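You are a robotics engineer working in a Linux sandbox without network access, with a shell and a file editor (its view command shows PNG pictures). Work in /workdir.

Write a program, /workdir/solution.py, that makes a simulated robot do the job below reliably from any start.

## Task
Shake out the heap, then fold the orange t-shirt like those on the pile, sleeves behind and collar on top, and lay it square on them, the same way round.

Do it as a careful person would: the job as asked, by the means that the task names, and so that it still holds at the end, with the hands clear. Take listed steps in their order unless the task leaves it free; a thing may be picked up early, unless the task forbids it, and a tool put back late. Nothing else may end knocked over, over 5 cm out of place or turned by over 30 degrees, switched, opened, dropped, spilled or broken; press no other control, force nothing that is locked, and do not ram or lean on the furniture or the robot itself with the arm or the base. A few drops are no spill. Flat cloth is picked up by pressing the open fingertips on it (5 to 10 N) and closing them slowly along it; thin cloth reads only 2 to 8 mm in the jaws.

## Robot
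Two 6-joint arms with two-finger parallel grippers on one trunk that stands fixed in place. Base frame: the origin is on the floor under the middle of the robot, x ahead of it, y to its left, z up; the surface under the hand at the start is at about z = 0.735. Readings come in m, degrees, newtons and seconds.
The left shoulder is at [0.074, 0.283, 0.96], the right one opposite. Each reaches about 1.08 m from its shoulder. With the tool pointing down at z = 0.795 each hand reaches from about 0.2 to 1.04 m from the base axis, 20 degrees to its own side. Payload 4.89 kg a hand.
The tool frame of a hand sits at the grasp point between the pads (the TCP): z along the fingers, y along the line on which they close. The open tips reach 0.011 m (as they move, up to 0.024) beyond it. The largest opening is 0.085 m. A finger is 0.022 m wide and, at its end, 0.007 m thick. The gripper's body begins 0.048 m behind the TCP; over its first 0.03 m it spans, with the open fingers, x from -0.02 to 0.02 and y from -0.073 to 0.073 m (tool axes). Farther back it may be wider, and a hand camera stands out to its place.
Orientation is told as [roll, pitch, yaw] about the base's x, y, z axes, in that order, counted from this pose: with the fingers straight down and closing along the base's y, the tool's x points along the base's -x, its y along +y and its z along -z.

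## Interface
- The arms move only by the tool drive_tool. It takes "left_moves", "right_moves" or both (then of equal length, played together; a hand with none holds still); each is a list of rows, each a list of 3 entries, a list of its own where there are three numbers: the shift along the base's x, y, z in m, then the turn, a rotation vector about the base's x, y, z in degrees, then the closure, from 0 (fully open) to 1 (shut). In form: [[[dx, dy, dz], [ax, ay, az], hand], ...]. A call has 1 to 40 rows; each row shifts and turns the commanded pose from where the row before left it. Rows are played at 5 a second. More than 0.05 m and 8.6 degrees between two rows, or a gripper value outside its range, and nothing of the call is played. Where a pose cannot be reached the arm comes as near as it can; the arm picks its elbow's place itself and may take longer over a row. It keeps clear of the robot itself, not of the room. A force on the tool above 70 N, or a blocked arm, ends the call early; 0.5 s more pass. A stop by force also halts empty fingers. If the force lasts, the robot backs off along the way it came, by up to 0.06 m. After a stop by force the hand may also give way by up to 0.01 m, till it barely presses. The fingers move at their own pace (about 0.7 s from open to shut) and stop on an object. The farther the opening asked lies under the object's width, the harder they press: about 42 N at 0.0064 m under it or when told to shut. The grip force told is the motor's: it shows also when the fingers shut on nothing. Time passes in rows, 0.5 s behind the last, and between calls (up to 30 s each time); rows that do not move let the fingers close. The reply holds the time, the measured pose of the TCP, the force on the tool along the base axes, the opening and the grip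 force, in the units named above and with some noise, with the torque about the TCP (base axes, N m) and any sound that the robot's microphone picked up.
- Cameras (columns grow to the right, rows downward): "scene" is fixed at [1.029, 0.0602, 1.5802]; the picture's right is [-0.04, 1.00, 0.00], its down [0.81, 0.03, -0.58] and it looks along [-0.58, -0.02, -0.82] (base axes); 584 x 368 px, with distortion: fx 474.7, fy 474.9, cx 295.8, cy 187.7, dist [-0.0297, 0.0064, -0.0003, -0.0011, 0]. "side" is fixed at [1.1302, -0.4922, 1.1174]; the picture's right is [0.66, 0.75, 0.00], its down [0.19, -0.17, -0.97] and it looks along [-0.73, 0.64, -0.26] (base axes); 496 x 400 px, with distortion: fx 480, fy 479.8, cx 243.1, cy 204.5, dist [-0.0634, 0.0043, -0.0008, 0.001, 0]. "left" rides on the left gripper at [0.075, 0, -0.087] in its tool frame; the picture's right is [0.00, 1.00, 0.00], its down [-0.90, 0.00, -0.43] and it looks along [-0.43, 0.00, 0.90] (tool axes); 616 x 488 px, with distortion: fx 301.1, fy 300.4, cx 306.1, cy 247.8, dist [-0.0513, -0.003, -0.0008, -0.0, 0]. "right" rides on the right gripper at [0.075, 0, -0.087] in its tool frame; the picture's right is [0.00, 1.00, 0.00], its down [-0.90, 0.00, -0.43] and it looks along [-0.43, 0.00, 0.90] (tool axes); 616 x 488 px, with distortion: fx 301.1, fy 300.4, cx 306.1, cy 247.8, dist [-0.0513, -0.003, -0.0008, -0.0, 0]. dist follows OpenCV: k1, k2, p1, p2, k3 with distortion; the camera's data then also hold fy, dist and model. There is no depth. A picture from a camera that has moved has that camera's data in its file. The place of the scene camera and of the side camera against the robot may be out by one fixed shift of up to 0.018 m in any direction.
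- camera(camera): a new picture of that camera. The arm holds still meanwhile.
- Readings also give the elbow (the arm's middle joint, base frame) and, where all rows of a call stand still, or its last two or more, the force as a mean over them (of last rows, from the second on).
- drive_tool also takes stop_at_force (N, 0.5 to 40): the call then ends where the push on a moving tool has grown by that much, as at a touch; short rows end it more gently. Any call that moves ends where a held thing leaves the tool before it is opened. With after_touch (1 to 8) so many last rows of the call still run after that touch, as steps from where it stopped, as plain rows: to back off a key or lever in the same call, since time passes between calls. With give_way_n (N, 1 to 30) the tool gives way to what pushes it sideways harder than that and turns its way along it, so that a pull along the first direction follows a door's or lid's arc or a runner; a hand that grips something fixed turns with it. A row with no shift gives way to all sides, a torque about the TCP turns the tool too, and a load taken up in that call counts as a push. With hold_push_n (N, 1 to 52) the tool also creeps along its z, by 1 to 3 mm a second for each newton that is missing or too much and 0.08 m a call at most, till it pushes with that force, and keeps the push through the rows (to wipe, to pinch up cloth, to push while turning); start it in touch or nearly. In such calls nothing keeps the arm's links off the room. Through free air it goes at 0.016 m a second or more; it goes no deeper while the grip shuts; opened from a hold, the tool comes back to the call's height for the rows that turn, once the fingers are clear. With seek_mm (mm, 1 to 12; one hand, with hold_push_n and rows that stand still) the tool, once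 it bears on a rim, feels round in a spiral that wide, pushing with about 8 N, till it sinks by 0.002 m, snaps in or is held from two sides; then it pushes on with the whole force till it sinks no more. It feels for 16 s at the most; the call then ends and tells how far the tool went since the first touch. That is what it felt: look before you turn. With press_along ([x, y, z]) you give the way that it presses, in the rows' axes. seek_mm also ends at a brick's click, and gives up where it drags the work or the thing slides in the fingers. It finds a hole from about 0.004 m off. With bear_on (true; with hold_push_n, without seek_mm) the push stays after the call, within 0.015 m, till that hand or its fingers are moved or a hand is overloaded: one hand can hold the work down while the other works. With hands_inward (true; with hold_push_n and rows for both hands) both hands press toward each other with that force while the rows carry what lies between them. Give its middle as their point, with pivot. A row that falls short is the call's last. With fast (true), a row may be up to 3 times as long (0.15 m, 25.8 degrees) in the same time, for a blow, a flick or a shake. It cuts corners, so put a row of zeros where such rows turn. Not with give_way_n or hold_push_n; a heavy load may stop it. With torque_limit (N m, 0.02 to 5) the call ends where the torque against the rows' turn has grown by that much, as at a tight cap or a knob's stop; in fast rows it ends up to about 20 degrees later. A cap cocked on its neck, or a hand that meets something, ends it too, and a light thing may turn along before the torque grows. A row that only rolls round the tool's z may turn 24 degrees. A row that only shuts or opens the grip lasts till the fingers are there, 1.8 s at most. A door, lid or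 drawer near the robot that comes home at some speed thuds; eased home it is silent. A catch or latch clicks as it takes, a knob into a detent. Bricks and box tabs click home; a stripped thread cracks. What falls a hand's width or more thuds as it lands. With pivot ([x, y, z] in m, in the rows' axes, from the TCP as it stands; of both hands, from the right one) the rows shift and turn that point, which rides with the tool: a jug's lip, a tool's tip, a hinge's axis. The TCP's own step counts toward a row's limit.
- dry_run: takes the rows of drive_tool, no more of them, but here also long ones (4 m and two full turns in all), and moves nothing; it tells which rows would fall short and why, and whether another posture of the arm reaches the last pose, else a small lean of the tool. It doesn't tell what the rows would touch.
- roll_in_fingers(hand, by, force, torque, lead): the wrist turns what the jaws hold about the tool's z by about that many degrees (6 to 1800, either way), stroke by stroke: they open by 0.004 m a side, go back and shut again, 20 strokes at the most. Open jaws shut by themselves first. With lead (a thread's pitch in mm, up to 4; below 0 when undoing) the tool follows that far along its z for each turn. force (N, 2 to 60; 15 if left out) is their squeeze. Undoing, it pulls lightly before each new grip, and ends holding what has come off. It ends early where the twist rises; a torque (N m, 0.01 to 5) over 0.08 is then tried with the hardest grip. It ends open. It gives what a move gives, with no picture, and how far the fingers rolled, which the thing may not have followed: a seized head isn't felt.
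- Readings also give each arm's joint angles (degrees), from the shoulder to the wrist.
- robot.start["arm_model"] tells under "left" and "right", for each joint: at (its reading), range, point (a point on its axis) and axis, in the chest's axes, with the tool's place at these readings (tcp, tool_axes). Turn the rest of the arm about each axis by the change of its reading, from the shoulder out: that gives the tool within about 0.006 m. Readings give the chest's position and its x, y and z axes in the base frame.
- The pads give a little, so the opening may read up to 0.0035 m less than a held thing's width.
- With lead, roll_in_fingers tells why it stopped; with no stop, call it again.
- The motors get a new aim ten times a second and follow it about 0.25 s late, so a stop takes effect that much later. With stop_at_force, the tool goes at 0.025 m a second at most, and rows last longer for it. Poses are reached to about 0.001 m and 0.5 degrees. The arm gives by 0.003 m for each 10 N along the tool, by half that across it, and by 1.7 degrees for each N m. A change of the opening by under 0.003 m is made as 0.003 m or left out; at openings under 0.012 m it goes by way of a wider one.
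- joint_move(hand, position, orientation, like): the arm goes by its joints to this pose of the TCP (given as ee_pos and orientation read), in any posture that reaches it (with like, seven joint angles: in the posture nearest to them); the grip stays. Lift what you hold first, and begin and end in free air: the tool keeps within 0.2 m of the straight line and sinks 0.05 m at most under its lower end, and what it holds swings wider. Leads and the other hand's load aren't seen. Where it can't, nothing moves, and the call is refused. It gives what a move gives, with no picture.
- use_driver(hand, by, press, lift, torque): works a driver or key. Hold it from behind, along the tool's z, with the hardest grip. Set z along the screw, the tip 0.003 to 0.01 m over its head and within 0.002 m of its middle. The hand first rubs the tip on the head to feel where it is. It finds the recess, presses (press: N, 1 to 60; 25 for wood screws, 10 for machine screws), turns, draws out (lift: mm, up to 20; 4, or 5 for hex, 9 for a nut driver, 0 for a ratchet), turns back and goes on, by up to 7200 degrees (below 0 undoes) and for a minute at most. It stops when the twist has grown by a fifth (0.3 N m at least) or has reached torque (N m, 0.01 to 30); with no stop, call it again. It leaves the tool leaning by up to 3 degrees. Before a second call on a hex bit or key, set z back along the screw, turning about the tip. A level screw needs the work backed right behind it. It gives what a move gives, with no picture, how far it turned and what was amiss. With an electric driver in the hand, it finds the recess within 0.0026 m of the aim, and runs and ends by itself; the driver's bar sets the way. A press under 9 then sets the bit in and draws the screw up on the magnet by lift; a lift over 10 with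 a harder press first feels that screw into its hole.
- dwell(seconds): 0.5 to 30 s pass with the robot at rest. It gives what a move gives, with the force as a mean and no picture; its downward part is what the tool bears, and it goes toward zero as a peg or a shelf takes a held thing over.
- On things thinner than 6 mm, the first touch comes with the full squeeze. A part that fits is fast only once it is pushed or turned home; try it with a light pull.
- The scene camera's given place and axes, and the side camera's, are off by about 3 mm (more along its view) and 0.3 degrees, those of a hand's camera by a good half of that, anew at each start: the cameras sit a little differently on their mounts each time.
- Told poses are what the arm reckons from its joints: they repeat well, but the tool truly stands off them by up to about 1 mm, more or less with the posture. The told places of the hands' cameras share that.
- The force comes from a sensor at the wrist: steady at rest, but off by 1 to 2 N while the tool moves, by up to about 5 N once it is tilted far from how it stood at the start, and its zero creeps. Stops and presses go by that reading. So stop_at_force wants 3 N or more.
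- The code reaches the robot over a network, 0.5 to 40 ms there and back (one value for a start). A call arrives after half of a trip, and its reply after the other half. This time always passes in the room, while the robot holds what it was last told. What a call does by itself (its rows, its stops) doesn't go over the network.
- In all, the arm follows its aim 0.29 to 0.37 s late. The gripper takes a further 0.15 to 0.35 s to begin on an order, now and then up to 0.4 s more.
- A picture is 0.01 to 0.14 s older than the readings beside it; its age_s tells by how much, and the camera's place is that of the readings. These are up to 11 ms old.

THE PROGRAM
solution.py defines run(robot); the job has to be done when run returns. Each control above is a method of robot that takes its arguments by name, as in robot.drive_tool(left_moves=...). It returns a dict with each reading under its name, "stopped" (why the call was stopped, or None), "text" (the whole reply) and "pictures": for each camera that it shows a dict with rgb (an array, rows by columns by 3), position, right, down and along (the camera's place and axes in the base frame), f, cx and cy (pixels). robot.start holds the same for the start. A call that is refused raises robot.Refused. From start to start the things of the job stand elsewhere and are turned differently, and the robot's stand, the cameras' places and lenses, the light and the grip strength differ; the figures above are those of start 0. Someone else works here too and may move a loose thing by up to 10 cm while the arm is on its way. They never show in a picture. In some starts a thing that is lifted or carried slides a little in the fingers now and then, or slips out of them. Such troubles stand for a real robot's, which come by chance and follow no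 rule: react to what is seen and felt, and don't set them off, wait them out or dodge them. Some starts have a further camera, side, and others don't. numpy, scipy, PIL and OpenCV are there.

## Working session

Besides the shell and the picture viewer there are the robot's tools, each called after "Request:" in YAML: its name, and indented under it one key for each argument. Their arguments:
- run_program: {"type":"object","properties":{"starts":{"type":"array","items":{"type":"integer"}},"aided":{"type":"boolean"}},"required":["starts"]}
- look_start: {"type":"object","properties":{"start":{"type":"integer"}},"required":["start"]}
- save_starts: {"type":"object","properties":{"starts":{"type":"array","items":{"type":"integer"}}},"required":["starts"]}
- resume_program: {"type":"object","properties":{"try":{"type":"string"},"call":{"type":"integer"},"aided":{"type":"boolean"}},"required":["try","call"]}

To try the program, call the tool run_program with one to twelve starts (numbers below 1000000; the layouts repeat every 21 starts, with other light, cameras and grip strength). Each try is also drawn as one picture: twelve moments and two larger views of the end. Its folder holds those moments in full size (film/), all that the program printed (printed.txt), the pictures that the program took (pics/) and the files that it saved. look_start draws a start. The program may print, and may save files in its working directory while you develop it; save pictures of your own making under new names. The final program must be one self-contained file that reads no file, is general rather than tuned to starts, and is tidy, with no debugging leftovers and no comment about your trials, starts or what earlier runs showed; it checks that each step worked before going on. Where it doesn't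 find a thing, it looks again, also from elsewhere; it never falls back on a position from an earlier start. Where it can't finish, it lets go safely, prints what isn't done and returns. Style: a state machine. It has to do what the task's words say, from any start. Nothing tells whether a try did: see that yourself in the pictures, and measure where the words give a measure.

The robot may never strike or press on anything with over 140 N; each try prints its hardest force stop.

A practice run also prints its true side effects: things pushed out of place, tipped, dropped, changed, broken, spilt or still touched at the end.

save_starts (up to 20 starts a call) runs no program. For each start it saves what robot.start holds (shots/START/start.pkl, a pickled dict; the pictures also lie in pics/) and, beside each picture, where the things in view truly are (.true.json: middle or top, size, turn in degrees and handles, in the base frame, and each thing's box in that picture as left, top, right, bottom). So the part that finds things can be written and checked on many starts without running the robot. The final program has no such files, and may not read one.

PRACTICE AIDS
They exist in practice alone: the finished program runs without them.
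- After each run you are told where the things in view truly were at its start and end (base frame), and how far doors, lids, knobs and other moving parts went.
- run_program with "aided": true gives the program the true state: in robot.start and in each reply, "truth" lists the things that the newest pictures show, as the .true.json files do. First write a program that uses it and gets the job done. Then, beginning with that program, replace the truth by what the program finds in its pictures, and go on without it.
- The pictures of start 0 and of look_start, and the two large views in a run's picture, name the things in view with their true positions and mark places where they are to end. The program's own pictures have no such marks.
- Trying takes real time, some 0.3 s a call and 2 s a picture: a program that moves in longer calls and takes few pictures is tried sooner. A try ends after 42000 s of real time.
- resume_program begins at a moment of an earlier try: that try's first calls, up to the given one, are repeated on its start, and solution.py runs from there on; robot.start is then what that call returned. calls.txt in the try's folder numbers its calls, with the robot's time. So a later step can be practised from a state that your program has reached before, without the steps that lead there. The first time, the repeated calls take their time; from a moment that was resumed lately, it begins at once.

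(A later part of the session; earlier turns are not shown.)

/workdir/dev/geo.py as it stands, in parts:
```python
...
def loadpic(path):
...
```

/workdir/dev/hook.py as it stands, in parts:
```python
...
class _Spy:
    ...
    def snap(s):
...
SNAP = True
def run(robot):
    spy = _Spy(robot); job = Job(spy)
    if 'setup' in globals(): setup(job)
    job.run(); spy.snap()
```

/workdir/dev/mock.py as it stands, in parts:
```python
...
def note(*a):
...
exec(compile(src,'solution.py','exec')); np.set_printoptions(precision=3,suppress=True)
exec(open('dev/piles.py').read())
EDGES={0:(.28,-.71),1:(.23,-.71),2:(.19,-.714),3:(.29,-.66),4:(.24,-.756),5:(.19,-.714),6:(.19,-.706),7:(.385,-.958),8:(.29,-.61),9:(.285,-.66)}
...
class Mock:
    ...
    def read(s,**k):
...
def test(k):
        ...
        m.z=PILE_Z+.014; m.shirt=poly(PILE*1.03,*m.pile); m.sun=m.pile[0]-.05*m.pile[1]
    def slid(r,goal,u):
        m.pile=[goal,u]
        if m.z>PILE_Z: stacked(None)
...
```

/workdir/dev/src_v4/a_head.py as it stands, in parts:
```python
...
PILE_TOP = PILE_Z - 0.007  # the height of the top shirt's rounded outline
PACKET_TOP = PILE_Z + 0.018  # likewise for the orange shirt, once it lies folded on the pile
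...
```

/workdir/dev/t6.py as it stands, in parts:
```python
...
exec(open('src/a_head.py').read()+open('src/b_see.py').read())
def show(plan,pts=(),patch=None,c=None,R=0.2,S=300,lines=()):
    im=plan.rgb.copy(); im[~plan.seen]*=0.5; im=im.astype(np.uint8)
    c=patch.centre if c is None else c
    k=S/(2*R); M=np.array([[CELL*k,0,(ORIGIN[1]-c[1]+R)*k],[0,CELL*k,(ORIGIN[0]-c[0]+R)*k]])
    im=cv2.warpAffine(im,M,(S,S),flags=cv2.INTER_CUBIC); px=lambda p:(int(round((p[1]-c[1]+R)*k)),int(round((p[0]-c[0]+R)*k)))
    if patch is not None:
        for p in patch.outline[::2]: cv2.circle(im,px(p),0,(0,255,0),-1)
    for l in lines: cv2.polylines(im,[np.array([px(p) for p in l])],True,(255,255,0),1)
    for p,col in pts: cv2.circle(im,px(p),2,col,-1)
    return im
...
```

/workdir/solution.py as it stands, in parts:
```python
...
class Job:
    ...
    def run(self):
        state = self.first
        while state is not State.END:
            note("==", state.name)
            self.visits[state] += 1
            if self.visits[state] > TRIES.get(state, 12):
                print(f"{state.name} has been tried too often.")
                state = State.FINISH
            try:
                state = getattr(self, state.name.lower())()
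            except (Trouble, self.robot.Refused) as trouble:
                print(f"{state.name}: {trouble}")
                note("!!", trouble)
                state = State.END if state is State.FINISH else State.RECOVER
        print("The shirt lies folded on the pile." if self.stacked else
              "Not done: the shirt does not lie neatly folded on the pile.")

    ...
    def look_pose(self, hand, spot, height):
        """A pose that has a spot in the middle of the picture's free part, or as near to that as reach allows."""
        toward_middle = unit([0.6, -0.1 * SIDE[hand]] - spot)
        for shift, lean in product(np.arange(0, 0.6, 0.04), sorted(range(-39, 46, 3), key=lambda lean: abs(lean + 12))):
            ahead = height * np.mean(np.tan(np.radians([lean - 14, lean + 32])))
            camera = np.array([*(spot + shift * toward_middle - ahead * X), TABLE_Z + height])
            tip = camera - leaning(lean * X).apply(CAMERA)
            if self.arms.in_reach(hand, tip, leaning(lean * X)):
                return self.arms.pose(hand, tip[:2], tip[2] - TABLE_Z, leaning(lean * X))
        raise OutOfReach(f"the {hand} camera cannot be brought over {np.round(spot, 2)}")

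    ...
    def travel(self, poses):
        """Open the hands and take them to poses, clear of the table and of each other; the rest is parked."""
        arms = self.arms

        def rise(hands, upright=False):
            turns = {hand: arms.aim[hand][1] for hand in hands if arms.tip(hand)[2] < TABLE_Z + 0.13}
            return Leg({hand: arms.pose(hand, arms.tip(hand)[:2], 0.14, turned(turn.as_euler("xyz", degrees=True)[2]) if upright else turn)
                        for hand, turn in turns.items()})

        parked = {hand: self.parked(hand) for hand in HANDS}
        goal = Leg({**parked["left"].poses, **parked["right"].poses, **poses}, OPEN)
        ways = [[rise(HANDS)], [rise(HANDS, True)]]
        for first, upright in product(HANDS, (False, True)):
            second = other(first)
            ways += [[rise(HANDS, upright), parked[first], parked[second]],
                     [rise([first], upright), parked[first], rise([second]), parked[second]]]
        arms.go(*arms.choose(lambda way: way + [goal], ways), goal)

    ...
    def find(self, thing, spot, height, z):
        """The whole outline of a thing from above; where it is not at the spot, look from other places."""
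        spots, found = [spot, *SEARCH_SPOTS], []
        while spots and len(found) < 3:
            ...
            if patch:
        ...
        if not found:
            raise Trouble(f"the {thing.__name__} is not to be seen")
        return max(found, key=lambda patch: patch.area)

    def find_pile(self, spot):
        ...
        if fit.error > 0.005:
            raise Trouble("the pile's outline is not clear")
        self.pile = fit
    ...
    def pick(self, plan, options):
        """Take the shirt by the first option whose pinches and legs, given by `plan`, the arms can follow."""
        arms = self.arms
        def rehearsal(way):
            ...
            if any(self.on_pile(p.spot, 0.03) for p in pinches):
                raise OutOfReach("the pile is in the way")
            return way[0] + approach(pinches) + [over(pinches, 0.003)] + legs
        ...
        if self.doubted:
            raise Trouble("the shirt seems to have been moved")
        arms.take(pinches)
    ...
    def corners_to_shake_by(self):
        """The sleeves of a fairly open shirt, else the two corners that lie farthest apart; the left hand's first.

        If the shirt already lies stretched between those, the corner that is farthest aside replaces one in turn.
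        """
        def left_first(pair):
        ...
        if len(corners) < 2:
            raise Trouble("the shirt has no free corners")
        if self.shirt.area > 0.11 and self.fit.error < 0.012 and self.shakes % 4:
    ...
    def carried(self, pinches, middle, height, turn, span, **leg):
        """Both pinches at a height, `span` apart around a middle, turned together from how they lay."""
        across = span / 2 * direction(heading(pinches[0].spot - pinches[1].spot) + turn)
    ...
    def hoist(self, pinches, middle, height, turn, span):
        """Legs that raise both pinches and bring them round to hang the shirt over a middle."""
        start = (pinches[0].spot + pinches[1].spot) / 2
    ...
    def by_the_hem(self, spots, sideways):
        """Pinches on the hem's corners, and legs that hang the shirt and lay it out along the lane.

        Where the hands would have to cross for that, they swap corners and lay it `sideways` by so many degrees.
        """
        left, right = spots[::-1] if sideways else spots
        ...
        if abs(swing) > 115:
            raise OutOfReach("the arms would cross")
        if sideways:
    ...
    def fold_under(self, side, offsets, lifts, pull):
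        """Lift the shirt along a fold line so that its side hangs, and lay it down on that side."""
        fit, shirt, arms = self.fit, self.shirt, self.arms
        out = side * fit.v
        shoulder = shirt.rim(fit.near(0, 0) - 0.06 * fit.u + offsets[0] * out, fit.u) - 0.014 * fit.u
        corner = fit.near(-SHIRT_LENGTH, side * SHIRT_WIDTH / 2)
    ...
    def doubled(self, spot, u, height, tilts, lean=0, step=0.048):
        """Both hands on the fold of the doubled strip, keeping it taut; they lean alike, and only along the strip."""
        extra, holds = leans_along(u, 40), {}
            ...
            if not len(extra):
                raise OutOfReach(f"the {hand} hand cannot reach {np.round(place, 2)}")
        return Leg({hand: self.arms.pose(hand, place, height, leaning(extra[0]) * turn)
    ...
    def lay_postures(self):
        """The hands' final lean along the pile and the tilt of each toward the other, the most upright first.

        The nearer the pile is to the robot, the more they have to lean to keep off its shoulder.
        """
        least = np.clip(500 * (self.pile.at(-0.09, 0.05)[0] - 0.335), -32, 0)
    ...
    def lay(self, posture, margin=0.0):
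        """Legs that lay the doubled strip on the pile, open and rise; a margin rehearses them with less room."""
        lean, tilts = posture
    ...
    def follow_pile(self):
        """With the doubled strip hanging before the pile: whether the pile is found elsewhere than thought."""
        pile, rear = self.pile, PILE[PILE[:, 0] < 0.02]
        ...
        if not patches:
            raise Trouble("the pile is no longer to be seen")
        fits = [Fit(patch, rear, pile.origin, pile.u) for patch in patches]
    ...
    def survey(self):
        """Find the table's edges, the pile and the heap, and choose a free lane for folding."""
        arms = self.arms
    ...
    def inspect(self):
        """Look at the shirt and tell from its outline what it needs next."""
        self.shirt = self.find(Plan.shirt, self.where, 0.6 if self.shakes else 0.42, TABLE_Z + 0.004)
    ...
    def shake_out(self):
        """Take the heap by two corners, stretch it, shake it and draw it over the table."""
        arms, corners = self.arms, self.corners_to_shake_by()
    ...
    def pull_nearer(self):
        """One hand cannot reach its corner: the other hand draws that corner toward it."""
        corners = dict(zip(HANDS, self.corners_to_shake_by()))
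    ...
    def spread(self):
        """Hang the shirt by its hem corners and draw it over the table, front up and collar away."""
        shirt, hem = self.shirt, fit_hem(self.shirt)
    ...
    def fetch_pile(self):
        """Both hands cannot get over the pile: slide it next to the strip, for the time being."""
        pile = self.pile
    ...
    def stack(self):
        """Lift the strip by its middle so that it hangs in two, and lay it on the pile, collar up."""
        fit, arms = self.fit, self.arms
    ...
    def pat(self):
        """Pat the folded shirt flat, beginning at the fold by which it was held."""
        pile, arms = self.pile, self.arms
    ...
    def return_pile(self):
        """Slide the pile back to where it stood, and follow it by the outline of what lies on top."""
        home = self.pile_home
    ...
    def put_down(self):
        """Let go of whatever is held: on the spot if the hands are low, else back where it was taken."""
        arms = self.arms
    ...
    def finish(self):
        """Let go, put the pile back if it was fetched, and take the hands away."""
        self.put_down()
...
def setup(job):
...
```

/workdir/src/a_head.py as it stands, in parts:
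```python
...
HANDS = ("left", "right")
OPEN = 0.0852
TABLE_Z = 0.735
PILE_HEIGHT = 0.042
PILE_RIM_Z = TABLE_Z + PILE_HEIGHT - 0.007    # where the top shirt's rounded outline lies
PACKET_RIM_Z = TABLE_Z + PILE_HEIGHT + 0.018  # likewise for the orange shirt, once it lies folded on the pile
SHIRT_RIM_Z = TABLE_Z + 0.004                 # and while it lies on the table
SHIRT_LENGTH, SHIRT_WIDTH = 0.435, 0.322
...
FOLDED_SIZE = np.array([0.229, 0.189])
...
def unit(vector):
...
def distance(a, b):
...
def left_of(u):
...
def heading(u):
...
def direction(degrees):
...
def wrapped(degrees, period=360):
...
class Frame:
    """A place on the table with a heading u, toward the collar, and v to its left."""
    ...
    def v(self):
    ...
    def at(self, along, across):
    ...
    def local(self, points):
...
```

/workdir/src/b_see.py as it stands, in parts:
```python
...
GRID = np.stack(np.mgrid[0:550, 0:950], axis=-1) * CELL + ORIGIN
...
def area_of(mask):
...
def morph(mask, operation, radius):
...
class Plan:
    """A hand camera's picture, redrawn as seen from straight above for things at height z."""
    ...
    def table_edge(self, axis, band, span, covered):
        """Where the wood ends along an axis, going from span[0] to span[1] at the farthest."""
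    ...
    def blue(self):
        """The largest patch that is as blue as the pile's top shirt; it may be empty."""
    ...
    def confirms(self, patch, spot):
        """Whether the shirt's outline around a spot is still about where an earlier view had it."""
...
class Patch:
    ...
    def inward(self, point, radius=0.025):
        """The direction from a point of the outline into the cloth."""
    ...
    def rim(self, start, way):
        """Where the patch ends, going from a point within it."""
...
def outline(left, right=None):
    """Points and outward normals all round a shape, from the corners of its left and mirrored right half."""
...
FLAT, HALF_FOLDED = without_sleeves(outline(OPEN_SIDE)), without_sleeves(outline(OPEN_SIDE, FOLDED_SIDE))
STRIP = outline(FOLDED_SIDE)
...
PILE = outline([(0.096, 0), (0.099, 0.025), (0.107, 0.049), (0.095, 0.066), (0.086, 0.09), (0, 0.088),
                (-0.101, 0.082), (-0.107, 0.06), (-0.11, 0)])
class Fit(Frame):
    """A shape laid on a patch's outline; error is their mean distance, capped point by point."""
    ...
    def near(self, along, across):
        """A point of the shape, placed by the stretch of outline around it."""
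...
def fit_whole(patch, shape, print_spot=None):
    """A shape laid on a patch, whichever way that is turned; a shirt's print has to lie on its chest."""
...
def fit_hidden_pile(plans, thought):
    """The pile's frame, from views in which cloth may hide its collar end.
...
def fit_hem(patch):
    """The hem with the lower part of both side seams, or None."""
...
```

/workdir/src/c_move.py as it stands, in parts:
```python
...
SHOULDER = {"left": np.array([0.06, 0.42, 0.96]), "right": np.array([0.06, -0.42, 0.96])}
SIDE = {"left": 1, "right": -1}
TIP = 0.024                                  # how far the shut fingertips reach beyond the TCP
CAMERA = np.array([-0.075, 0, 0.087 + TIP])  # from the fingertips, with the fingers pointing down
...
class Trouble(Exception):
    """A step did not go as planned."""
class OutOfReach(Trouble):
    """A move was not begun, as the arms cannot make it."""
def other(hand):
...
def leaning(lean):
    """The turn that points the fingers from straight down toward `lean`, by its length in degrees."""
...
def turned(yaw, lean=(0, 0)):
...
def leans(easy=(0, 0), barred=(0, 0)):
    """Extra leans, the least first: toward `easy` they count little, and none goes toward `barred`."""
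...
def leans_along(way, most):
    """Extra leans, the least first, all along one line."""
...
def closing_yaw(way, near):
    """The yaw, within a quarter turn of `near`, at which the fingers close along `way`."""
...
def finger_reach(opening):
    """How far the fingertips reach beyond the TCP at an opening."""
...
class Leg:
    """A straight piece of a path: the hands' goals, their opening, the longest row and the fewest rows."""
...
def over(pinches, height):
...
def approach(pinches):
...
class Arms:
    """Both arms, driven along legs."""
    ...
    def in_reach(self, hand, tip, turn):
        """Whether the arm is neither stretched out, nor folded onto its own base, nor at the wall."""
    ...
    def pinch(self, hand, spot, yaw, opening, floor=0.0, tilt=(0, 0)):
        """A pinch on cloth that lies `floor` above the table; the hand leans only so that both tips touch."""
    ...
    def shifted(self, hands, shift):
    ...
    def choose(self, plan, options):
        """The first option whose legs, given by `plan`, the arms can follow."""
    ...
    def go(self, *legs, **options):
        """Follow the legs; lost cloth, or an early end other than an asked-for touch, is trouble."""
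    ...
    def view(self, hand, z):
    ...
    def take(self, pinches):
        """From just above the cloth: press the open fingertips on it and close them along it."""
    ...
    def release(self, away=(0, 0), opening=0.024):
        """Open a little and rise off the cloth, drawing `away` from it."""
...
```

```bash
cd /workdir && cat > src/d_job.py <<'E'


# ---------------------------------------------------------------- the job

class State(Enum):
    SURVEY = auto()
    INSPECT = auto()
    SHAKE_OUT = auto()
    PULL_NEARER = auto()
    SPREAD = auto()
    FOLD_RIGHT = auto()
    FOLD_LEFT = auto()
    LOCATE_PILE = auto()
    FETCH_PILE = auto()
    STACK = auto()
    PAT = auto()
    RETURN_PILE = auto()
    CHECK = auto()
    TAKE_BACK = auto()
    RECOVER = auto()
    FINISH = auto()
    END = auto()


USUAL_TRIES = 12
TRIES = {State.INSPECT: 120, State.SHAKE_OUT: 28, State.SPREAD: 24, State.RECOVER: 20, State.TAKE_BACK: 3}

# The stages of folding: the shirt's outline, its least area, the largest error of the fit, and the step that follows.
STAGES = ((STRIP, 0.058, 0.0065, State.LOCATE_PILE),
          (HALF_FOLDED, 0.093, 0.0065, State.FOLD_LEFT),
          (FLAT, 0.12, 0.004, State.FOLD_RIGHT))

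# What remains to be done when the shirt is seen to need a step.
REMAINING = {State.SHAKE_OUT: "shaking the shirt out, folding it and laying it on the pile",
             State.SPREAD: "spreading the shirt, folding it and laying it on the pile",
             State.FOLD_RIGHT: "folding the shirt and laying it on the pile",
             State.FOLD_LEFT: "folding the shirt's left side behind, doubling it and laying it on the pile",
             State.LOCATE_PILE: "doubling the shirt and laying it on the pile",
             State.CHECK: "getting the shirt to lie neatly on the pile"}

SEARCH_SPOTS = np.array([(0.6, 0.15), (0.55, -0.35), (0.75, -0.1), (0.65, -0.6), (0.45, -0.05)])

FOLD_LINE = 0.222  # from the neck points to where the strip is doubled
GRIP_SPAN = 0.104  # between the pinches that double the strip: far enough in to hold the tucked sides too
GRIP_WIDTH = 0.06  # the cloth that each of these pinches gathers

# The lay on the pile: fingertips along it from its middle, above it, and the share of the hands' final lean.
LAY_PATH = ((0.11, 0.235, 0), (0.105, 0.195, 0), (0.032, 0.135, 0.4), (-0.04, 0.07, 0.85), (-0.078, 0.03, 1),
            (-0.078, 0.03, 1), (-0.083, 0.09, 1))
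LEAN_SHIFT = 0.00025  # how far the shirt comes to lie toward that lean, for each degree of it

# The pats on the folded shirt: fingertips along the pile from its middle, above it, and apart.
PATS = ((-0.098, 0.011, OPEN), (-0.055, 0.014, OPEN), (-0.01, 0.014, OPEN), (0.035, 0.014, OPEN),
        (0.02, 0.016, 0.03), (-0.02, 0.016, 0.03), (-0.06, 0.016, 0.03))


class Job:
    """The state machine: each state is the method of that name, and returns the next state."""

    def __init__(self, robot):
        self.robot, self.arms = robot, Arms(robot)
        self.visits = Counter()
        self.remaining = REMAINING[State.SHAKE_OUT]
        self.hem_x = self.lane_y = None     # where the open shirt is to lie
        self.where = SEARCH_SPOTS[0]        # where to look for the shirt first
        self.shirt = self.fit = None        # the shirt as last seen, and the shape laid on it
        self.pile = self.pile_home = None   # the pile as last seen, and as it stood if it has been fetched
        self.doubted = False                # whether the last pick was broken off for a second look
        self.hem_is_next = False            # whether the shirt has been made ready to be spread by its hem
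        self.shakes = 0

    def run(self, state=State.SURVEY):
        while state is not State.END:
            self.visits[state] += 1
            if self.visits[state] > TRIES.get(state, USUAL_TRIES):
                print(f"{state.name} has been tried too often; giving up.")
                state = State.FINISH
            try:
                state = getattr(self, state.name.lower())()
            except (Trouble, self.robot.Refused) as trouble:
                print(f"{state.name}: {trouble}.")
                state = State.END if state is State.FINISH else State.RECOVER
        print(f"Not done: {self.remaining}." if self.remaining else "The shirt lies folded on the pile.")
        if self.pile_home:
            print("Not done: sliding the pile back to where it stood.")

    # ---- looking

    def look_pose(self, hand, spot, height):
        """A pose that has a spot in the middle of the picture's free part, or as near to that as reach allows."""
        toward_middle = unit([0.6, -0.1 * SIDE[hand]] - spot)
        tilts = sorted(range(-39, 46, 3), key=lambda tilt: abs(tilt + 12))
        for shift, tilt in product(np.arange(0, 0.6, 0.04), tilts):
            ahead = height * np.mean(np.tan(np.radians([tilt - 14, tilt + 32])))
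            camera = np.array([*(spot + shift * toward_middle - ahead * X), TABLE_Z + height])
            turn = leaning(tilt * X)
            tip = camera - turn.apply(CAMERA)
            if self.arms.in_reach(hand, tip, turn):
                return self.arms.pose(hand, tip[:2], tip[2] - TABLE_Z, turn)
        raise OutOfReach(f"the {hand} camera cannot be brought over {np.round(spot, 2)}")

    def parked(self, *hands):
        return {hand: self.arms.pose(hand, [0.52, SIDE[hand] * 0.38], 0.32, turned(0)) for hand in hands}

    def travel(self, poses):
        """Open the hands and take them to poses, clear of the table and of each other; the rest is parked."""
        arms = self.arms

        def rise(hands, upright=False):
            turns = {hand: arms.aim[hand][1] for hand in hands if arms.tip(hand)[2] < TABLE_Z + 0.13}
            if upright:
                turns = {hand: turned(turn.as_euler("xyz", degrees=True)[2]) for hand, turn in turns.items()}
            return Leg({hand: arms.pose(hand, arms.tip(hand)[:2], 0.14, turn) for hand, turn in turns.items()})

        park = {hand: Leg(self.parked(hand), OPEN) for hand in HANDS}
        goal = Leg({**self.parked(*HANDS), **poses}, OPEN)
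        ways = [[rise(HANDS)], [rise(HANDS, True)]]
        for first, upright in product(HANDS, (False, True)):
            second = other(first)
            ways += [[rise(HANDS, upright), park[first], park[second]],
                     [rise([first], upright), park[first], rise([second]), park[second]]]
        arms.go(*arms.choose(lambda way: way + [goal], ways), goal)

    def look_at(self, spot, height, z):
        hand = "left" if spot[1] > -0.08 else "right"
        self.travel({hand: self.look_pose(hand, spot, height)})
        return self.arms.view(hand, z)

    def find(self, thing, spot, height, z):
        """The whole outline of a thing from above; where it is not at the spot, look from other places."""
        spots, found = [spot, *SEARCH_SPOTS], []
        while spots and len(found) < 3:
            patch = thing(self.look_at(spots.pop(0), height, z))
            if patch and patch.whole:
                return patch
            if patch:
                found.append(patch)
                spots.insert(0, patch.outline.min(axis=0) / 2 + patch.outline.max(axis=0) / 2 + 0.02 * X)
            height = 0.64
        if not found:
            raise Trouble(f"the {thing.__name__} is not to be seen")
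        return max(found, key=lambda patch: patch.area)

    def find_pile(self, spot):
        fit = fit_whole(self.find(Plan.pile, spot, 0.42, PILE_RIM_Z), PILE)
        if fit.error > 0.005:
            raise Trouble("the pile's outline is not clear")
        self.pile = fit

    def follow_pile(self):
        """With the doubled strip hanging before the pile: whether the pile is found elsewhere than thought."""
        plans = [self.arms.view(hand, PILE_RIM_Z) for hand in HANDS]
        if not any(plan.blue().any() for plan in plans):
            raise Trouble("the pile is no longer to be seen")
        pile = fit_hidden_pile(plans, self.pile)
        moved = distance(pile.origin, self.pile.origin) > 0.012 or abs(pile.u @ self.pile.v) > 0.1
        if moved:
            self.pile = pile
        return moved

    def on_pile(self, points, margin=0.0):
        return np.all(np.abs(self.pile.local(points)) < FOLDED_SIZE / 2 + margin, axis=-1)

    def shirt_on_pile(self):
        return area_of(self.on_pile(self.shirt.points, -0.02)) > 0.003

    def next_on_table(self):
        """The step that the shirt needs where it lies on the table."""
        shirt, print_spot = self.shirt, self.shirt.print_spot()
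        for shape, least_area, most_error, state in STAGES:
            self.fit = fit = fit_whole(shirt, shape, print_spot)
            if (print_spot is not None and shirt.area > least_area and abs(heading(fit.u)) < 20
                    and fit.error < most_error * (1 + 0.03 * self.shakes)):
                return state
        may_spread = self.hem_is_next or (self.shakes and print_spot is None)
        return State.SPREAD if may_spread and fit_hem(shirt) else State.SHAKE_OUT

    def corners_to_shake_by(self):
        """The sleeves of a fairly open shirt, else the two corners that lie farthest apart; the left hand's first.

        If the shirt already lies stretched between those, the corner that is farthest aside replaces one in turn.
        """
        def left_first(pair):
            return sorted(pair, key=lambda corner: -corner @ direction(60))

        corners = [corner for corner in self.shirt.corners() if not self.on_pile(corner, 0.045)]
        if len(corners) < 2:
            raise Trouble("the shirt has no free corners")
        if self.shirt.area > 0.11 and self.fit.error < 0.012 and self.shakes % 4:
            return left_first(min(corners, key=lambda corner: distance(corner, self.fit.at(-0.05, side * 0.24)))
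                              for side in (1, -1))
        ends = left_first(max(combinations(corners, 2), key=lambda pair: distance(*pair)))
        aside = np.abs((corners - ends[0]) @ left_of(unit(ends[1] - ends[0])))
        if distance(*ends) < 0.42 or aside.max() < 0.1:
            return ends
        free = corners[np.argmax(aside)]
        ends = [end for end in ends if distance(end, free) > 0.18]
        return left_first([ends[self.shakes % len(ends)], free])

    # ---- handling

    def pick(self, plan, options):
        """Take the shirt by the first option whose pinches and legs, given by `plan`, the arms can follow."""
        arms = self.arms

        def rehearsal(way):
            pinches, legs = plan(way[0])
            if any(self.on_pile(p.spot, 0.03) for p in pinches):
                raise OutOfReach("the pile is in the way")
            return way[1] + approach(pinches) + [over(pinches, 0.003)] + legs

        option, detour = arms.choose(rehearsal, product(options, ([], [Leg(self.parked(*HANDS))])))
        pinches = plan(option)[0]
        arms.go(*detour, *approach(pinches))
        self.doubted = not self.doubted and not all(
            arms.view(p.hand, SHIRT_RIM_Z).confirms(self.shirt, p.spot) for p in pinches)
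        if self.doubted:
            raise Trouble("the shirt seems to have been moved")
        arms.take(pinches)
        return option

    def pick_and_move(self, plan, options):
        option = self.pick(plan, options)
        self.arms.go(*plan(option)[1])
        return option

    def corner_pinch(self, hand, corner, near_yaw, twist):
        """A pinch that closes from a corner of the shirt into the cloth; its depth changes after each trouble."""
        way = self.shirt.inward(corner)
        depth = 0.012 + 0.004 * (self.visits[State.RECOVER] % 3)
        return self.arms.pinch(hand, corner + depth * way, closing_yaw(way, near_yaw) + twist, 0.042)

    def carried(self, pinches, middle, height, turn, span, **leg):
        """Both pinches at a height, `span` apart around a middle, turned together from how they lay."""
        across = span / 2 * direction(heading(pinches[0].spot - pinches[1].spot) + turn)
        return Leg({p.hand: self.arms.pose(p.hand, middle + sign * across, height, turned(p.yaw + turn), leans(X))
                    for p, sign in zip(pinches, (1, -1))}, **leg)

    def hoist(self, pinches, middle, height, turn, span):
        """Legs that raise both pinches and bring them round to hang the shirt over a middle."""
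        start = (pinches[0].spot + pinches[1].spot) / 2
        lying = distance(pinches[0].spot, pinches[1].spot)
        return [self.carried(pinches, start + (middle - start) * share, height * rise, turn * share,
                             lying + (span - lying) * share)
                for share, rise in ((0, 0.25), (0.3, 0.55), (0.65, 0.85), (1, 1))]

    def by_the_hem(self, spots, sideways):
        """Pinches on the hem's corners, and legs that hang the shirt and lay it out along the lane.

        Where the hands would have to cross for that, they swap corners and lay it `sideways` by so many degrees.
        """
        left, right = spots[::-1] if sideways else spots
        swing, span = wrapped(heading(left - right) - 90), distance(left, right) - 0.002
        if abs(swing) > 115:
            raise OutOfReach("the arms would cross")
        if sideways:
            stops = [(np.array([self.hem_x + 0.22, y]), height, share * sideways - swing) for y, height, share in (
                (0.24, 0.47, 0.6), (0.24, 0.41, 0.6), (0.22, 0.25, 0.65), (0.02, 0.04, 1), (-0.02, 0.02, 1))]
        else:
            stops = [(np.array([self.hem_x + ahead, self.lane_y]), height, -swing) for ahead, height in (
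                (0.48, 0.47), (0.47, 0.41), (0.32, 0.27), (0.06, 0.04), (0.02, 0.02))]
        yaws = [closing_yaw(left_of(left - right), -stops[-1][2] / 2 - SIDE[hand] * 20) for hand in HANDS]
        pinches = [self.arms.pinch(*each, 0.03) for each in zip(HANDS, (left, right), yaws)]
        lay_out = [self.carried(pinches, *stop, span) for stop in stops[1:]]
        return pinches, self.hoist(pinches, *stops[0], span) + [Leg(rows=3)] + lay_out

    def fold_under(self, side, offsets, lifts, pull):
        """Lift the shirt along a fold line so that its side hangs, and lay it down on that side.

        The line's offsets from the shirt's middle and its lifts are given for the shoulder and for the hem.
        """
        fit, shirt, arms = self.fit, self.shirt, self.arms
        out, lifts = side * fit.v, np.array(lifts)
        shoulder = shirt.rim(fit.near(0, 0) - 0.06 * fit.u + offsets[0] * out, fit.u) - 0.014 * fit.u
        corner = fit.near(-SHIRT_LENGTH, side * SHIRT_WIDTH / 2)
        hem = shirt.rim(corner - (SHIRT_WIDTH / 2 - offsets[1]) * out + 0.05 * fit.u, -fit.u) + 0.015 * fit.u

        def plan(option):
            roll, far = option
            pinches = [arms.pinch(hand, spot, heading(fit.u), 0.035)
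                       for hand, spot in ((far, shoulder), (other(far), hem))]

            def held(inward, heights, share, step):
                rolled = leaning(-share * roll * out)
                return Leg({p.hand: arms.pose(p.hand, p.spot - shift * out, height, rolled * p.turn, leans(fit.u))
                            for p, shift, height in zip(pinches, inward, heights)}, step=step)

            return pinches, [held(0.3 * lifts, 0.5 * lifts, 0.3, 0.04), held(0.95 * lifts, lifts, 0.7, 0.04), Leg(),
                             held((0.07, 0.06), (0.09, 0.08), 0.85, 0.03), held((0.01, 0.01), (0.03, 0.03), 1, 0.03),
                             held((-pull, -pull), (0.016, 0.014), 1, 0.03)]

        nearer = sorted(HANDS, key=lambda hand: distance(shoulder + 0.05 * out, SHOULDER[hand][:2]))
        self.pick_and_move(plan, product((35, 25, 12), nearer))
        arms.release(0.022 * out)
        self.where = fit.at(-SHIRT_LENGTH / 2, 0)

    def doubled(self, spot, u, height, tilts, lean=0, step=0.048):
        """Both hands on the fold of the doubled strip, keeping it taut; they lean alike, and only along the strip."""
        extra, holds = leans_along(u, 40), {}
        for hand, tilt in zip(HANDS, tilts):
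            out = SIDE[hand] * left_of(u)
            place = spot + (GRIP_SPAN / 2 + 0.003) * out
            turn = leaning(lean * u) * turned(heading(u) - SIDE[hand] * 90, (2 - tilt) * out)
            extra = extra[self.arms.in_reach(hand, np.array([*place, TABLE_Z + height]), leaning(extra) * turn)]
            if not len(extra):
                raise OutOfReach(f"the {hand} hand cannot reach {np.round(place, 2)}")
            holds[hand] = place, turn
        return Leg({hand: self.arms.pose(hand, place, height, leaning(extra[0]) * turn)
                    for hand, (place, turn) in holds.items()}, step=step)

    def lay_postures(self):
        """The hands' final lean along the pile and the tilt of each toward the other, the most upright first.

        The nearer the pile is to the robot, the more they have to lean to keep off its shoulder.
        """
        least = np.clip(500 * (self.pile.at(-0.09, 0.05)[0] - 0.335), -32, 0)
        return list(product(np.arange(least, -41, -8), ((12, 12), (20, 12), (28, 8), (24, 22))))

    def lay(self, posture, margin=0.0):
        """Legs that lay the doubled strip on the pile, open and rise; a margin rehearses them with less room."""
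        lean, tilts = posture
        legs = [self.doubled(self.pile.at(along - LEAN_SHIFT * lean - share * margin, 0), self.pile.u,
                             PILE_HEIGHT + height, np.array(tilts) - 100 * margin, share * lean, 0.03)
                for along, height, share in LAY_PATH]
        legs[-2].opening, legs[-2].rows = 0.035, 2
        return legs

    def slide_pile(self, goal):
        """Slide the pile to a frame, with the open right fingers low against one of its long sides.

        It follows the fingers only while it is pushed square to that side, so the way is a gentle curve.
        """
        pile, arms = self.pile, self.arms
        start = Frame(pile.origin, pile.v * np.sign(pile.local(goal.origin)[1]))
        ahead, aside = start.local(goal.origin)
        aside = np.clip(aside, -1.2 * ahead ** 2, 1.2 * ahead ** 2)
        turn = np.clip(wrapped(heading(goal.u) - heading(pile.u)), -120 * ahead, 120 * ahead)
        curve = CubicHermiteSpline([0, 1], [start.origin, start.at(ahead, aside)],
                                   [ahead * start.u, ahead * direction(heading(start.u) + turn)])
        yaw = closing_yaw(pile.u, heading(-start.u))

        def behind(share, gap, height=0.0035, step=0.048):
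            push = unit(curve(share, 1))
            p = arms.pinch("right", curve(share) - (FOLDED_SIZE[1] / 2 + 0.004 + gap) * push,
                           yaw + wrapped(heading(push) - heading(start.u)), OPEN, height, 18 * push)
            return Leg({"right": (p.place, p.turn)}, step=step)

        self.travel(behind(0, 0.035, 0.16).poses)
        arms.go(behind(0, 0.035, step=0.03), behind(0, 0, step=0.015),
                *(behind(share, 0, step=0.02) for share in np.linspace(0, 1, 9)[1:]),
                behind(1, 0.03), behind(1, 0.04, 0.16))

    def put_down(self):
        """Let go of whatever is held: on the spot if the hands are low, else back where it was taken."""
        arms = self.arms
        pinches, arms.holding = arms.holding, []
        if not pinches:
            return
        hands = [p.hand for p in pinches]
        height = min(arms.tip(hand)[2] for hand in hands) - TABLE_Z
        if height > 0.1:
            back = [replace(over(pinches, lift), opening=None) for lift in (max(height - 0.1, 0.03), 0.03)]
            with suppress(Trouble):
                arms.go(*arms.choose(list, (back, back[1:], [Leg(arms.shifted(hands, [0, 0, 0.08 - height]))])))
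        arms.holding = pinches
        arms.release(opening=0.04)

    # ---- states

    def survey(self):
        """Find the table's edges, the pile and the heap, and choose a free lane for folding."""
        arms = self.arms
        self.travel({"left": self.look_pose("left", np.array([0.53, 0.15]), 0.6),
                     "right": self.look_pose("right", np.array([0.44, -0.35]), 0.6)})
        left, right = (arms.view(hand, TABLE_Z) for hand in HANDS)
        sightings = [shirt for shirt in (left.shirt(), right.shirt()) if shirt]
        if sightings:
            self.where = max(sightings, key=lambda shirt: shirt.area).centre
        pile = arms.view("right", PILE_RIM_Z).pile()
        self.pile = fit_whole(pile, PILE) if pile and pile.whole else None
        if not self.pile or self.pile.error > 0.003:
            self.find_pile(pile.centre if pile else SEARCH_SPOTS[1])
        covered = np.any([shirt.mask for shirt in sightings] + [self.on_pile(GRID, 0.03)], axis=0)
        near_edge = right.table_edge(0, (-0.5, 0.1), (0.55, 0.12), covered)
        left_edge = left.table_edge(1, (0.42, 0.8), (0.1, 0.75), covered)
        arms.wall_y = right.table_edge(1, (0.4, 0.7), (self.pile.origin[1] - 0.12, -1.08), covered)
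        self.hem_x = max(near_edge + 0.035, 0.34)
        self.lane_y = max(min(0.0, left_edge - 0.26), self.pile.patch.outline[:, 1].max() + 0.28)
        return State.INSPECT

    def inspect(self):
        """Look at the shirt and tell from its outline what it needs next."""
        self.shirt = self.find(Plan.shirt, self.where, 0.6 if self.shakes else 0.42, SHIRT_RIM_Z)
        self.where = self.shirt.centre
        state = State.CHECK if self.shirt_on_pile() else self.next_on_table()
        self.remaining = REMAINING[state]
        return State.RETURN_PILE if self.pile_home and state is not State.LOCATE_PILE else state

    def shake_out(self):
        """Take the heap by two corners, stretch it, shake it and draw it over the table."""
        arms, corners = self.arms, self.corners_to_shake_by()
        near_x = max(self.hem_x, 0.38)
        hang_x = near_x + 0.13

        def turn(pinches):
            return wrapped(90 - heading(pinches[0].spot - pinches[1].spot))

        def plan(twists):
            near_yaw = (heading(corners[0] - corners[1]) - 90) / 2
            pinches = [self.corner_pinch(hand, corner, near_yaw, twist)
                       for hand, corner, twist in zip(HANDS, corners, twists)]
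            slack_span = max(distance(*corners) - 0.024, 0.25)
            return pinches, self.hoist(pinches, np.array([hang_x, self.lane_y]), 0.52, turn(pinches), slack_span)

        def held(x, height, span, **leg):
            return self.carried(arms.holding, np.array([x, self.lane_y]), height, turn(arms.holding), span, **leg)

        try:
            self.pick_and_move(plan, [(0, 0), (25, 0), (-25, 0), (0, 180), (180, 0)])
        except OutOfReach:
            return State.PULL_NEARER
        arms.go(held(hang_x, 0.52, 0.62, step=0.02), stop_at_force=4)
        span = arms.tip("left")[1] - arms.tip("right")[1] - 0.015
        arms.go(*(held(hang_x + swing, 0.52, span, step=0.15) for swing in (0, 0.09, -0.05, 0.09, -0.05, 0)), fast=True)
        arms.go(held(near_x, 0.44, span), Leg(rows=2), held(near_x, 0.38, span), held(near_x + 0.33, 0.04, span - 0.01))
        arms.release()
        self.shakes, self.hem_is_next = self.shakes + 1, True
        self.where = np.array([near_x + 0.22, self.lane_y])
        return State.INSPECT

    def pull_nearer(self):
        """One hand cannot reach its corner: the other hand draws that corner toward it."""
        corners = dict(zip(HANDS, self.corners_to_shake_by()))
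        far = max(HANDS, key=lambda hand: distance(corners[hand], SHOULDER[hand][:2]))
        hand, start = other(far), corners[far]
        way = np.array([self.hem_x + 0.22, self.lane_y + SIDE[far] * 0.2]) - start
        goal = start + unit(way) * min(np.linalg.norm(way), 0.3)

        def plan(twist):
            p = self.corner_pinch(hand, start, 0, twist)
            stops = ((p.spot, 0.06), ((p.spot + goal) / 2, 0.12), (goal, 0.025))
            return [p], [Leg({hand: self.arms.pose(hand, spot, height, p.turn)}) for spot, height in stops]

        self.travel({})
        self.pick_and_move(plan, (0, 25, -25, 180))
        self.arms.release()
        self.where = (goal + corners[hand]) / 2
        return State.INSPECT

    def spread(self):
        """Hang the shirt by its hem corners and draw it over the table, front up and collar away."""
        shirt, hem = self.shirt, fit_hem(self.shirt)
        back_up = shirt.print_spot() is None and hem.local(shirt.rim(hem.at(-0.4, 0), hem.u))[0] > -0.075
        within = [hem.near(-SHIRT_LENGTH, side * SHIRT_WIDTH / 2) - side * 0.011 * hem.v + 0.03 * hem.u
                  for side in ((-1, 1) if back_up else (1, -1))]
        spots = [shirt.rim(point, -hem.u) + 0.006 * hem.u for point in within]
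        try:
            sideways = self.pick_and_move(lambda option: self.by_the_hem(spots, option), (0, -90, -70))
        except OutOfReach:
            return State.SHAKE_OUT
        self.arms.release(opening=0.04)
        self.hem_is_next = sideways != 0
        self.where = np.array([self.hem_x + SHIRT_LENGTH / 2, self.lane_y])
        return State.INSPECT

    def fold_right(self):
        """Fold the right side with its sleeve behind."""
        self.fold_under(-1, offsets=(0.068, 0.077), lifts=(0.17, 0.12), pull=0.035)
        return State.INSPECT

    def fold_left(self):
        """Fold the left side with its sleeve behind, which leaves a strip."""
        self.fold_under(1, offsets=(0.074, 0.083), lifts=(0.145, 0.115), pull=0.008)
        return State.INSPECT

    def locate_pile(self):
        """Look at the pile afresh before laying the shirt on it."""
        self.find_pile(self.pile.origin)
        return State.STACK

    def fetch_pile(self):
        """Both hands cannot get over the pile: slide it next to the strip, for the time being."""
        pile = self.pile
        self.pile_home = self.pile_home or pile
        turn = np.clip(15 - heading(pile.u), -35, 35)
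        chord = direction(heading(pile.v) + turn / 2)
        goal = pile.origin + chord * max(self.shirt.outline[:, 1].min() - 0.22 - pile.origin[1], 0.04) / chord[1]
        self.slide_pile(Frame(goal, direction(heading(pile.u) + turn)))
        self.find_pile(goal)
        return State.INSPECT

    def stack(self):
        """Lift the strip by its middle so that it hangs in two, and lay it on the pile, collar up."""
        fit, arms = self.fit, self.arms
        outs = [SIDE[hand] * fit.v for hand in HANDS]
        middle = np.mean([self.shirt.rim(fit.near(0, 0) - FOLD_LINE * fit.u, out) for out in outs], axis=0)

        def lift(tilts):
            return [self.doubled(middle + 0.01 * fit.u, fit.u, 0.1, tilts), self.doubled(middle, fit.u, 0.29, tilts)]

        def plan(posture):
            pinches = [arms.pinch(hand, middle + GRIP_SPAN / 2 * out, heading(-out), GRIP_WIDTH, 0.0005, -tilt * out)
                       for hand, out, tilt in zip(HANDS, outs, posture[1])]
            return pinches, lift(posture[1]) + self.lay(posture, 0.012)

        try:
            posture = self.pick(plan, self.lay_postures())
        except OutOfReach:
            return State.FETCH_PILE
        arms.go(*lift(posture[1]))
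        for _ in range(4):
            arms.go(self.lay(posture)[0], Leg(rows=2))
            if not self.follow_pile():
                break
            least_change = sorted(self.lay_postures(), key=lambda each: distance(each[1], posture[1]))
            posture = arms.choose(lambda each: self.lay(each, 0.012), least_change)
        legs = self.lay(posture)
        arms.go(*legs[:-2])
        arms.holding, self.where = [], self.pile.origin
        arms.go(*legs[-2:])
        return State.PAT

    def pat(self):
        """Pat the folded shirt flat, beginning at the fold by which it was held."""
        pile, arms = self.pile, self.arms

        def above(along, height, opening, step=0.048):
            height += PILE_HEIGHT + finger_reach(opening) - TIP
            pose = arms.pose("right", pile.at(along, 0), height, turned(heading(pile.u)), leans_along(pile.u, 50))
            return Leg({"right": pose}, opening, step)

        self.travel(above(PATS[0][0], 0.12, OPEN).poses)
        arms.go(*(leg for along, height, opening in PATS for leg in (
            above(along, 0.06, opening), above(along, height, opening, 0.025), Leg(), above(along, 0.06, opening))))
        return State.INSPECT

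    def return_pile(self):
        """Slide the pile back to where it stood, and follow it by the outline of what lies on top."""
        home, loaded = self.pile_home, self.shirt_on_pile()
        thing, z = (Plan.shirt, PACKET_RIM_Z) if loaded else (Plan.pile, PILE_RIM_Z)
        top = self.find(thing, self.pile.origin, 0.5, z).shape(self.pile)
        self.slide_pile(home)
        self.pile = Fit(self.find(thing, home.origin, 0.5, z), top, home.origin, home.u)
        if loaded:
            self.where = self.pile.origin
        if abs(self.pile.local(home.origin)[1]) < 0.02:
            self.pile_home = None
        return State.INSPECT

    def check(self):
        """Measure the folded shirt against the pile under it."""
        self.shirt = self.find(Plan.shirt, self.pile.origin, 0.5, PACKET_RIM_Z)
        if not self.shirt.whole:
            raise Trouble("the shirt on the pile is not all in view")
        worst, share = max(faults(self.shirt, self.pile).items(), key=lambda fault: fault[1])
        if share > 1:
            print(f"The folded shirt is not neat enough, going by {worst}.")
            return State.TAKE_BACK
        self.remaining = None
        return State.FINISH

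    def take_back(self):
        """Lift the shirt off the pile by a shoulder and draw it along the lane, to begin again."""
        arms, pile = self.arms, self.pile
        inner = GRID[morph(self.shirt.mask, cv2.MORPH_ERODE, 0.012)]
        inner = inner[self.on_pile(inner, -0.035)]
        if not len(inner):
            return State.SHAKE_OUT
        p = arms.pinch("right", inner[np.argmax(inner @ (pile.u + pile.v))], heading(pile.u), 0.04, PILE_HEIGHT + 0.002)
        self.travel({})
        arms.go(*approach([p]))
        arms.take([p])
        middle, slant = np.array([self.hem_x + 0.26, self.lane_y]), np.array([0.18, 0.12])
        stops = ((p.spot, 0.35), (middle, 0.55), (middle + slant, 0.46), (middle - slant, 0.03))
        arms.go(*(Leg({p.hand: arms.pose(p.hand, spot, height, turned(p.yaw))}) for spot, height in stops))
        arms.release()
        self.visits = Counter({State.TAKE_BACK: self.visits[State.TAKE_BACK]})
        self.where, self.shakes, self.hem_is_next = middle, 1, False
        return State.INSPECT

    def recover(self):
        """After any trouble: put the shirt down and look again."""
        self.put_down()
        return State.INSPECT if self.lane_y is not None else State.SURVEY

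    def finish(self):
        """Let go, put the pile back if it was fetched, and take the hands away."""
        self.put_down()
        if self.pile_home:
            with suppress(Trouble):
                self.return_pile()
        self.travel({})
        return State.END


def run(robot):
    Job(robot).run()
E
awk 'length>120{print FILENAME": "FNR": "length}' src/*.py
python3 - <<'E'
p='/workdir/dev/hook.py'; s=open(p).read()
s=s.replace('''def run(robot):
    spy = _Spy(robot); job = Job(spy)
    if 'setup' in globals(): setup(job)
    job.run(); spy.snap()''','''PILE_Z=TABLE_Z+PILE_HEIGHT; PILE_TOP=PILE_RIM_Z; PACKET_TOP=PACKET_RIM_Z
def _wrap(name, before=None, after=None):
    f = getattr(Job, name)
    def g(job, *a, **k):
        if before: before(job)
        try: r = f(job, *a, **k)
        except Trouble as e:
            if before: note('!!', e)
            raise
        if after: after(job, r)
        return r
    setattr(Job, name, g)
for _s in State:
    if _s is not State.END: _wrap(_s.name.lower(), before=lambda job, n=_s.name: note('==', n))
_wrap('survey', after=lambda j, r: note('edges', 0, 0, j.arms.wall_y, 'lane', j.hem_x, j.lane_y, 'pile', j.pile.origin, heading(j.pile.u)))
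_wrap('find_pile', after=lambda j, r: note('pile', j.pile.origin, heading(j.pile.u), j.pile.error))
_wrap('pick', after=lambda j, r: note('option', r))
_wrap('follow_pile', after=lambda j, r: note('follow', r, j.pile.origin, heading(j.pile.u)))
_wrap('return_pile', after=lambda j, r: note('returned', j.pile.origin, heading(j.pile.u), j.pile.error))
_wrap('next_on_table', after=lambda j, r: note(r.name, 'area', j.shirt.area, 'error', j.fit.error, j.fit.origin, heading(j.fit.u)))
_faults = faults
def faults(packet, pile):
    f = _faults(packet, pile); low, high = np.percentile(packet.shape(pile)[:, :2], [0.5, 99.5], axis=0); v = np.array(list(f.values()))
    note('at', pile.origin, heading(pile.u))
    note('packet', np.c_[low, high].ravel(), high - low, 'fill', packet.area / np.prod(high - low), 'misfit', v[0] * 0.022, 'out', v[2] * 0.015)
    note('faults', v); return f
def run(robot):
    spy = _Spy(robot); job = Job(spy); job.first = State.SURVEY
    if 'setup' in globals(): setup(job)
    job.run(job.first); spy.snap()''')
open(p,'w').write(s)
p='/workdir/dev/t6.py'; s=open(p).read()
s=s.replace("def show(","PILE_Z=TABLE_Z+PILE_HEIGHT; PILE_TOP=PILE_RIM_Z; PACKET_TOP=PACKET_RIM_Z\ndef show(",1); open(p,'w').write(s)
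p='/workdir/dev/mock.py'; s=open(p).read()
s=s.replace("exec(open('dev/piles.py').read())","PILE_Z=TABLE_Z+PILE_HEIGHT; PILE_TOP=PILE_RIM_Z\nexec(open('dev/piles.py').read())")
s=s.replace("def slid(r,goal,u):\n        m.pile=[goal,u]","def slid(r,goal):\n        m.pile=[goal.origin,goal.u]")
open(p,'w').write(s)
E
cat > dev/final.sh <<'E'
#!/bin/bash
cd /workdir; cat src/a_head.py src/b_see.py src/c_move.py src/d_job.py > solution.py; python3 -m py_compile solution.py; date
E
chmod +x dev/final.sh; python3 dev/mock.py 2>&1 | cut -c1-150 | paste - - ; python3 -m pyflakes --version
```

```text
The shirt lies folded on the pile.	0 104 42 shake_out spread fold_right fold_left stack
The shirt lies folded on the pile.	1 103 42 shake_out spread fold_right fold_left stack
The shirt lies folded on the pile.	2 104 42 shake_out spread fold_right fold_left stack
The shirt lies folded on the pile.	3 103 42 shake_out spread fold_right fold_left stack
The shirt lies folded on the pile.	4 104 42 shake_out spread fold_right fold_left stack
The shirt lies folded on the pile.	5 104 42 shake_out spread fold_right fold_left stack
The shirt lies folded on the pile.	6 103 42 shake_out spread fold_right fold_left stack
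The shirt lies folded on the pile.	7 156 60 shake_out pull_nearer shake_out spread fold_right fold_left stack slide_pile stack slide_pile
The shirt lies folded on the pile.	8 105 42 shake_out spread fold_right fold_left stack
The shirt lies folded on the pile.	9 105 42 shake_out spread fold_right fold_left stack
The shirt lies folded on the pile.	10 107 43 shake_out spread fold_right fold_left stack
The shirt lies folded on the pile.	11 105 42 shake_out spread fold_right fold_left stack
The shirt lies folded on the pile.	12 106 42 shake_out spread fold_right fold_left stack
The shirt lies folded on the pile.	13 104 42 shake_out spread fold_right fold_left stack
The shirt lies folded on the pile.	14 104 42 shake_out spread fold_right fold_left stack
The shirt lies folded on the pile.	15 104 42 shake_out spread fold_right fold_left stack
The shirt lies folded on the pile.	16 103 42 shake_out spread fold_right fold_left stack
The shirt lies folded on the pile.	17 104 42 shake_out spread fold_right fold_left stack
The shirt lies folded on the pile.	18 104 42 shake_out spread fold_right fold_left stack
The shirt lies folded on the pile.	19 104 42 shake_out spread fold_right fold_left stack
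python3.13: No module named pyflakes
```

```bash
cd /workdir && cat > dev/t52.py <<'E'
exec(open('dev/t6.py').read().split("if __name__")[0])
import re,json
np.set_printoptions(precision=2,suppress=True,linewidth=200)
for r in sorted(glob.glob('runs/02[2-4]*')+glob.glob('runs/03[23]*')):
    log=open(f'{r}/log.txt').read()
    m=re.findall(r'^at \[\s*(\S+)\s+(\S+?)\s*\] (\S+)',log,re.M) or re.findall(r'^pile \[\s*(\S+)\s+(\S+?)\s*\] (\S+)',log,re.M)
    hand=[f for f in sorted(glob.glob(f'{r}/pics/*.png')) if f.endswith(('right.png','left.png'))][-1]
    s=Plan(loadpic(hand),PACKET_TOP).shirt()
    if not s or not m: continue
    pile=Frame([float(m[-1][0]),float(m[-1][1])],direction(float(m[-1][2])))
    if distance(s.centre,pile.origin)<0.05: print(r[5:].ljust(14),s.whole,np.array(list(faults(s,pile).values())))
E
python3 dev/t52.py
```

```text
022_start1     True [0.38 0.61 0.61 0.78 0.32]
022_start10    True [0.54 0.   0.72 0.78 0.33]
022_start11    True [0.51 0.   0.56 0.8  0.17]
022_start17    True [0.61 0.   0.51 0.81 0.16]
022_start8     True [0.33 0.   0.74 0.69 0.27]
023_start1015  True [0.61 0.   0.49 0.81 0.27]
023_start13    True [0.47 0.   0.6  0.75 0.22]
023_start14    True [0.33 0.   0.38 0.62 0.09]
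023_start15    True [0.3  0.   0.6  0.8  0.12]
023_start18    True [0.55 0.   0.71 0.93 0.04]
023_start19    True [0.75 0.   0.38 0.6  0.63]
023_start2044  True [0.69 0.   0.62 0.84 0.6 ]
023_start3     True [0.25 0.4  1.09 0.86 0.2 ]
023_start4     True [0.47 0.41 0.35 0.63 0.14]
023_start5004  True [0.52 0.45 0.7  0.79 0.09]
023_start9     True [0.25 0.   0.57 0.7  0.16]
024_start2116  True [0.4  0.54 0.72 0.91 0.11]
024_start2249  True [0.65 0.   1.04 0.81 0.56]
024_start2394  True [0.26 0.   0.52 0.65 0.03]
024_start2553  True [0.37 0.   0.58 0.78 0.01]
024_start2848  True [0.34 0.   0.97 0.83 0.05]
024_start2988  True [0.92 0.   1.27 0.93 0.23]
024_start3277  True [0.28 0.   0.46 0.58 0.53]
024_start3440  True [0.49 0.   0.73 0.73 0.6 ]
024_start3581  True [0.93 0.   1.31 0.86 0.23]
024_start3735  True [0.15 0.   0.72 0.65 0.22]
032_start4200  True [1.15 0.   1.08 0.89 0.09]
032_start4203  True [0.25 0.   0.88 0.74 0.53]
032_start4205  True [0.25 0.   0.79 0.68 0.04]
032_start4206  True [0.58 0.5  0.68 0.71 0.03]
032_start4207  True [0.7  0.   0.82 0.7  0.6 ]
032_start4208  True [0.35 0.   0.63 0.75 0.1 ]
032_start4209  True [0.3  0.   0.67 0.73 0.83]
032_start4210  True [0.51 0.   0.8  0.77 0.36]
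032_start4211  True [0.35 0.   0.84 0.76 0.04]
032_start4214  True [0.28 0.   0.74 0.72 0.22]
032_start4216  True [0.27 0.   0.62 0.72 0.06]
032_start4217  True [0.41 0.   0.79 0.7  0.13]
033_start12    True [1.05 0.   1.06 0.88 0.06]
033_start4200  True [0.39 0.   0.75 0.72 0.42]
033_start4203  True [0.2  0.   0.62 0.71 0.2 ]
033_start4205  True [0.86 0.   0.93 0.88 0.36]
033_start4206  True [0.34 0.   0.7  0.65 0.15]
033_start4208  True [0.28 0.   0.71 0.73 0.08]
033_start4209  True [0.49 0.   0.62 0.63 0.31]
033_start4210  True [0.75 0.   0.98 0.87 0.24]
033_start4211  True [0.48 0.   0.71 0.81 0.11]
033_start4214  True [0.98 2.06 0.43 0.59 0.51]
033_start4216  True [0.37 0.   0.7  0.65 0.12]
033_start4217  True [0.66 0.   1.25 0.83 0.67]
```

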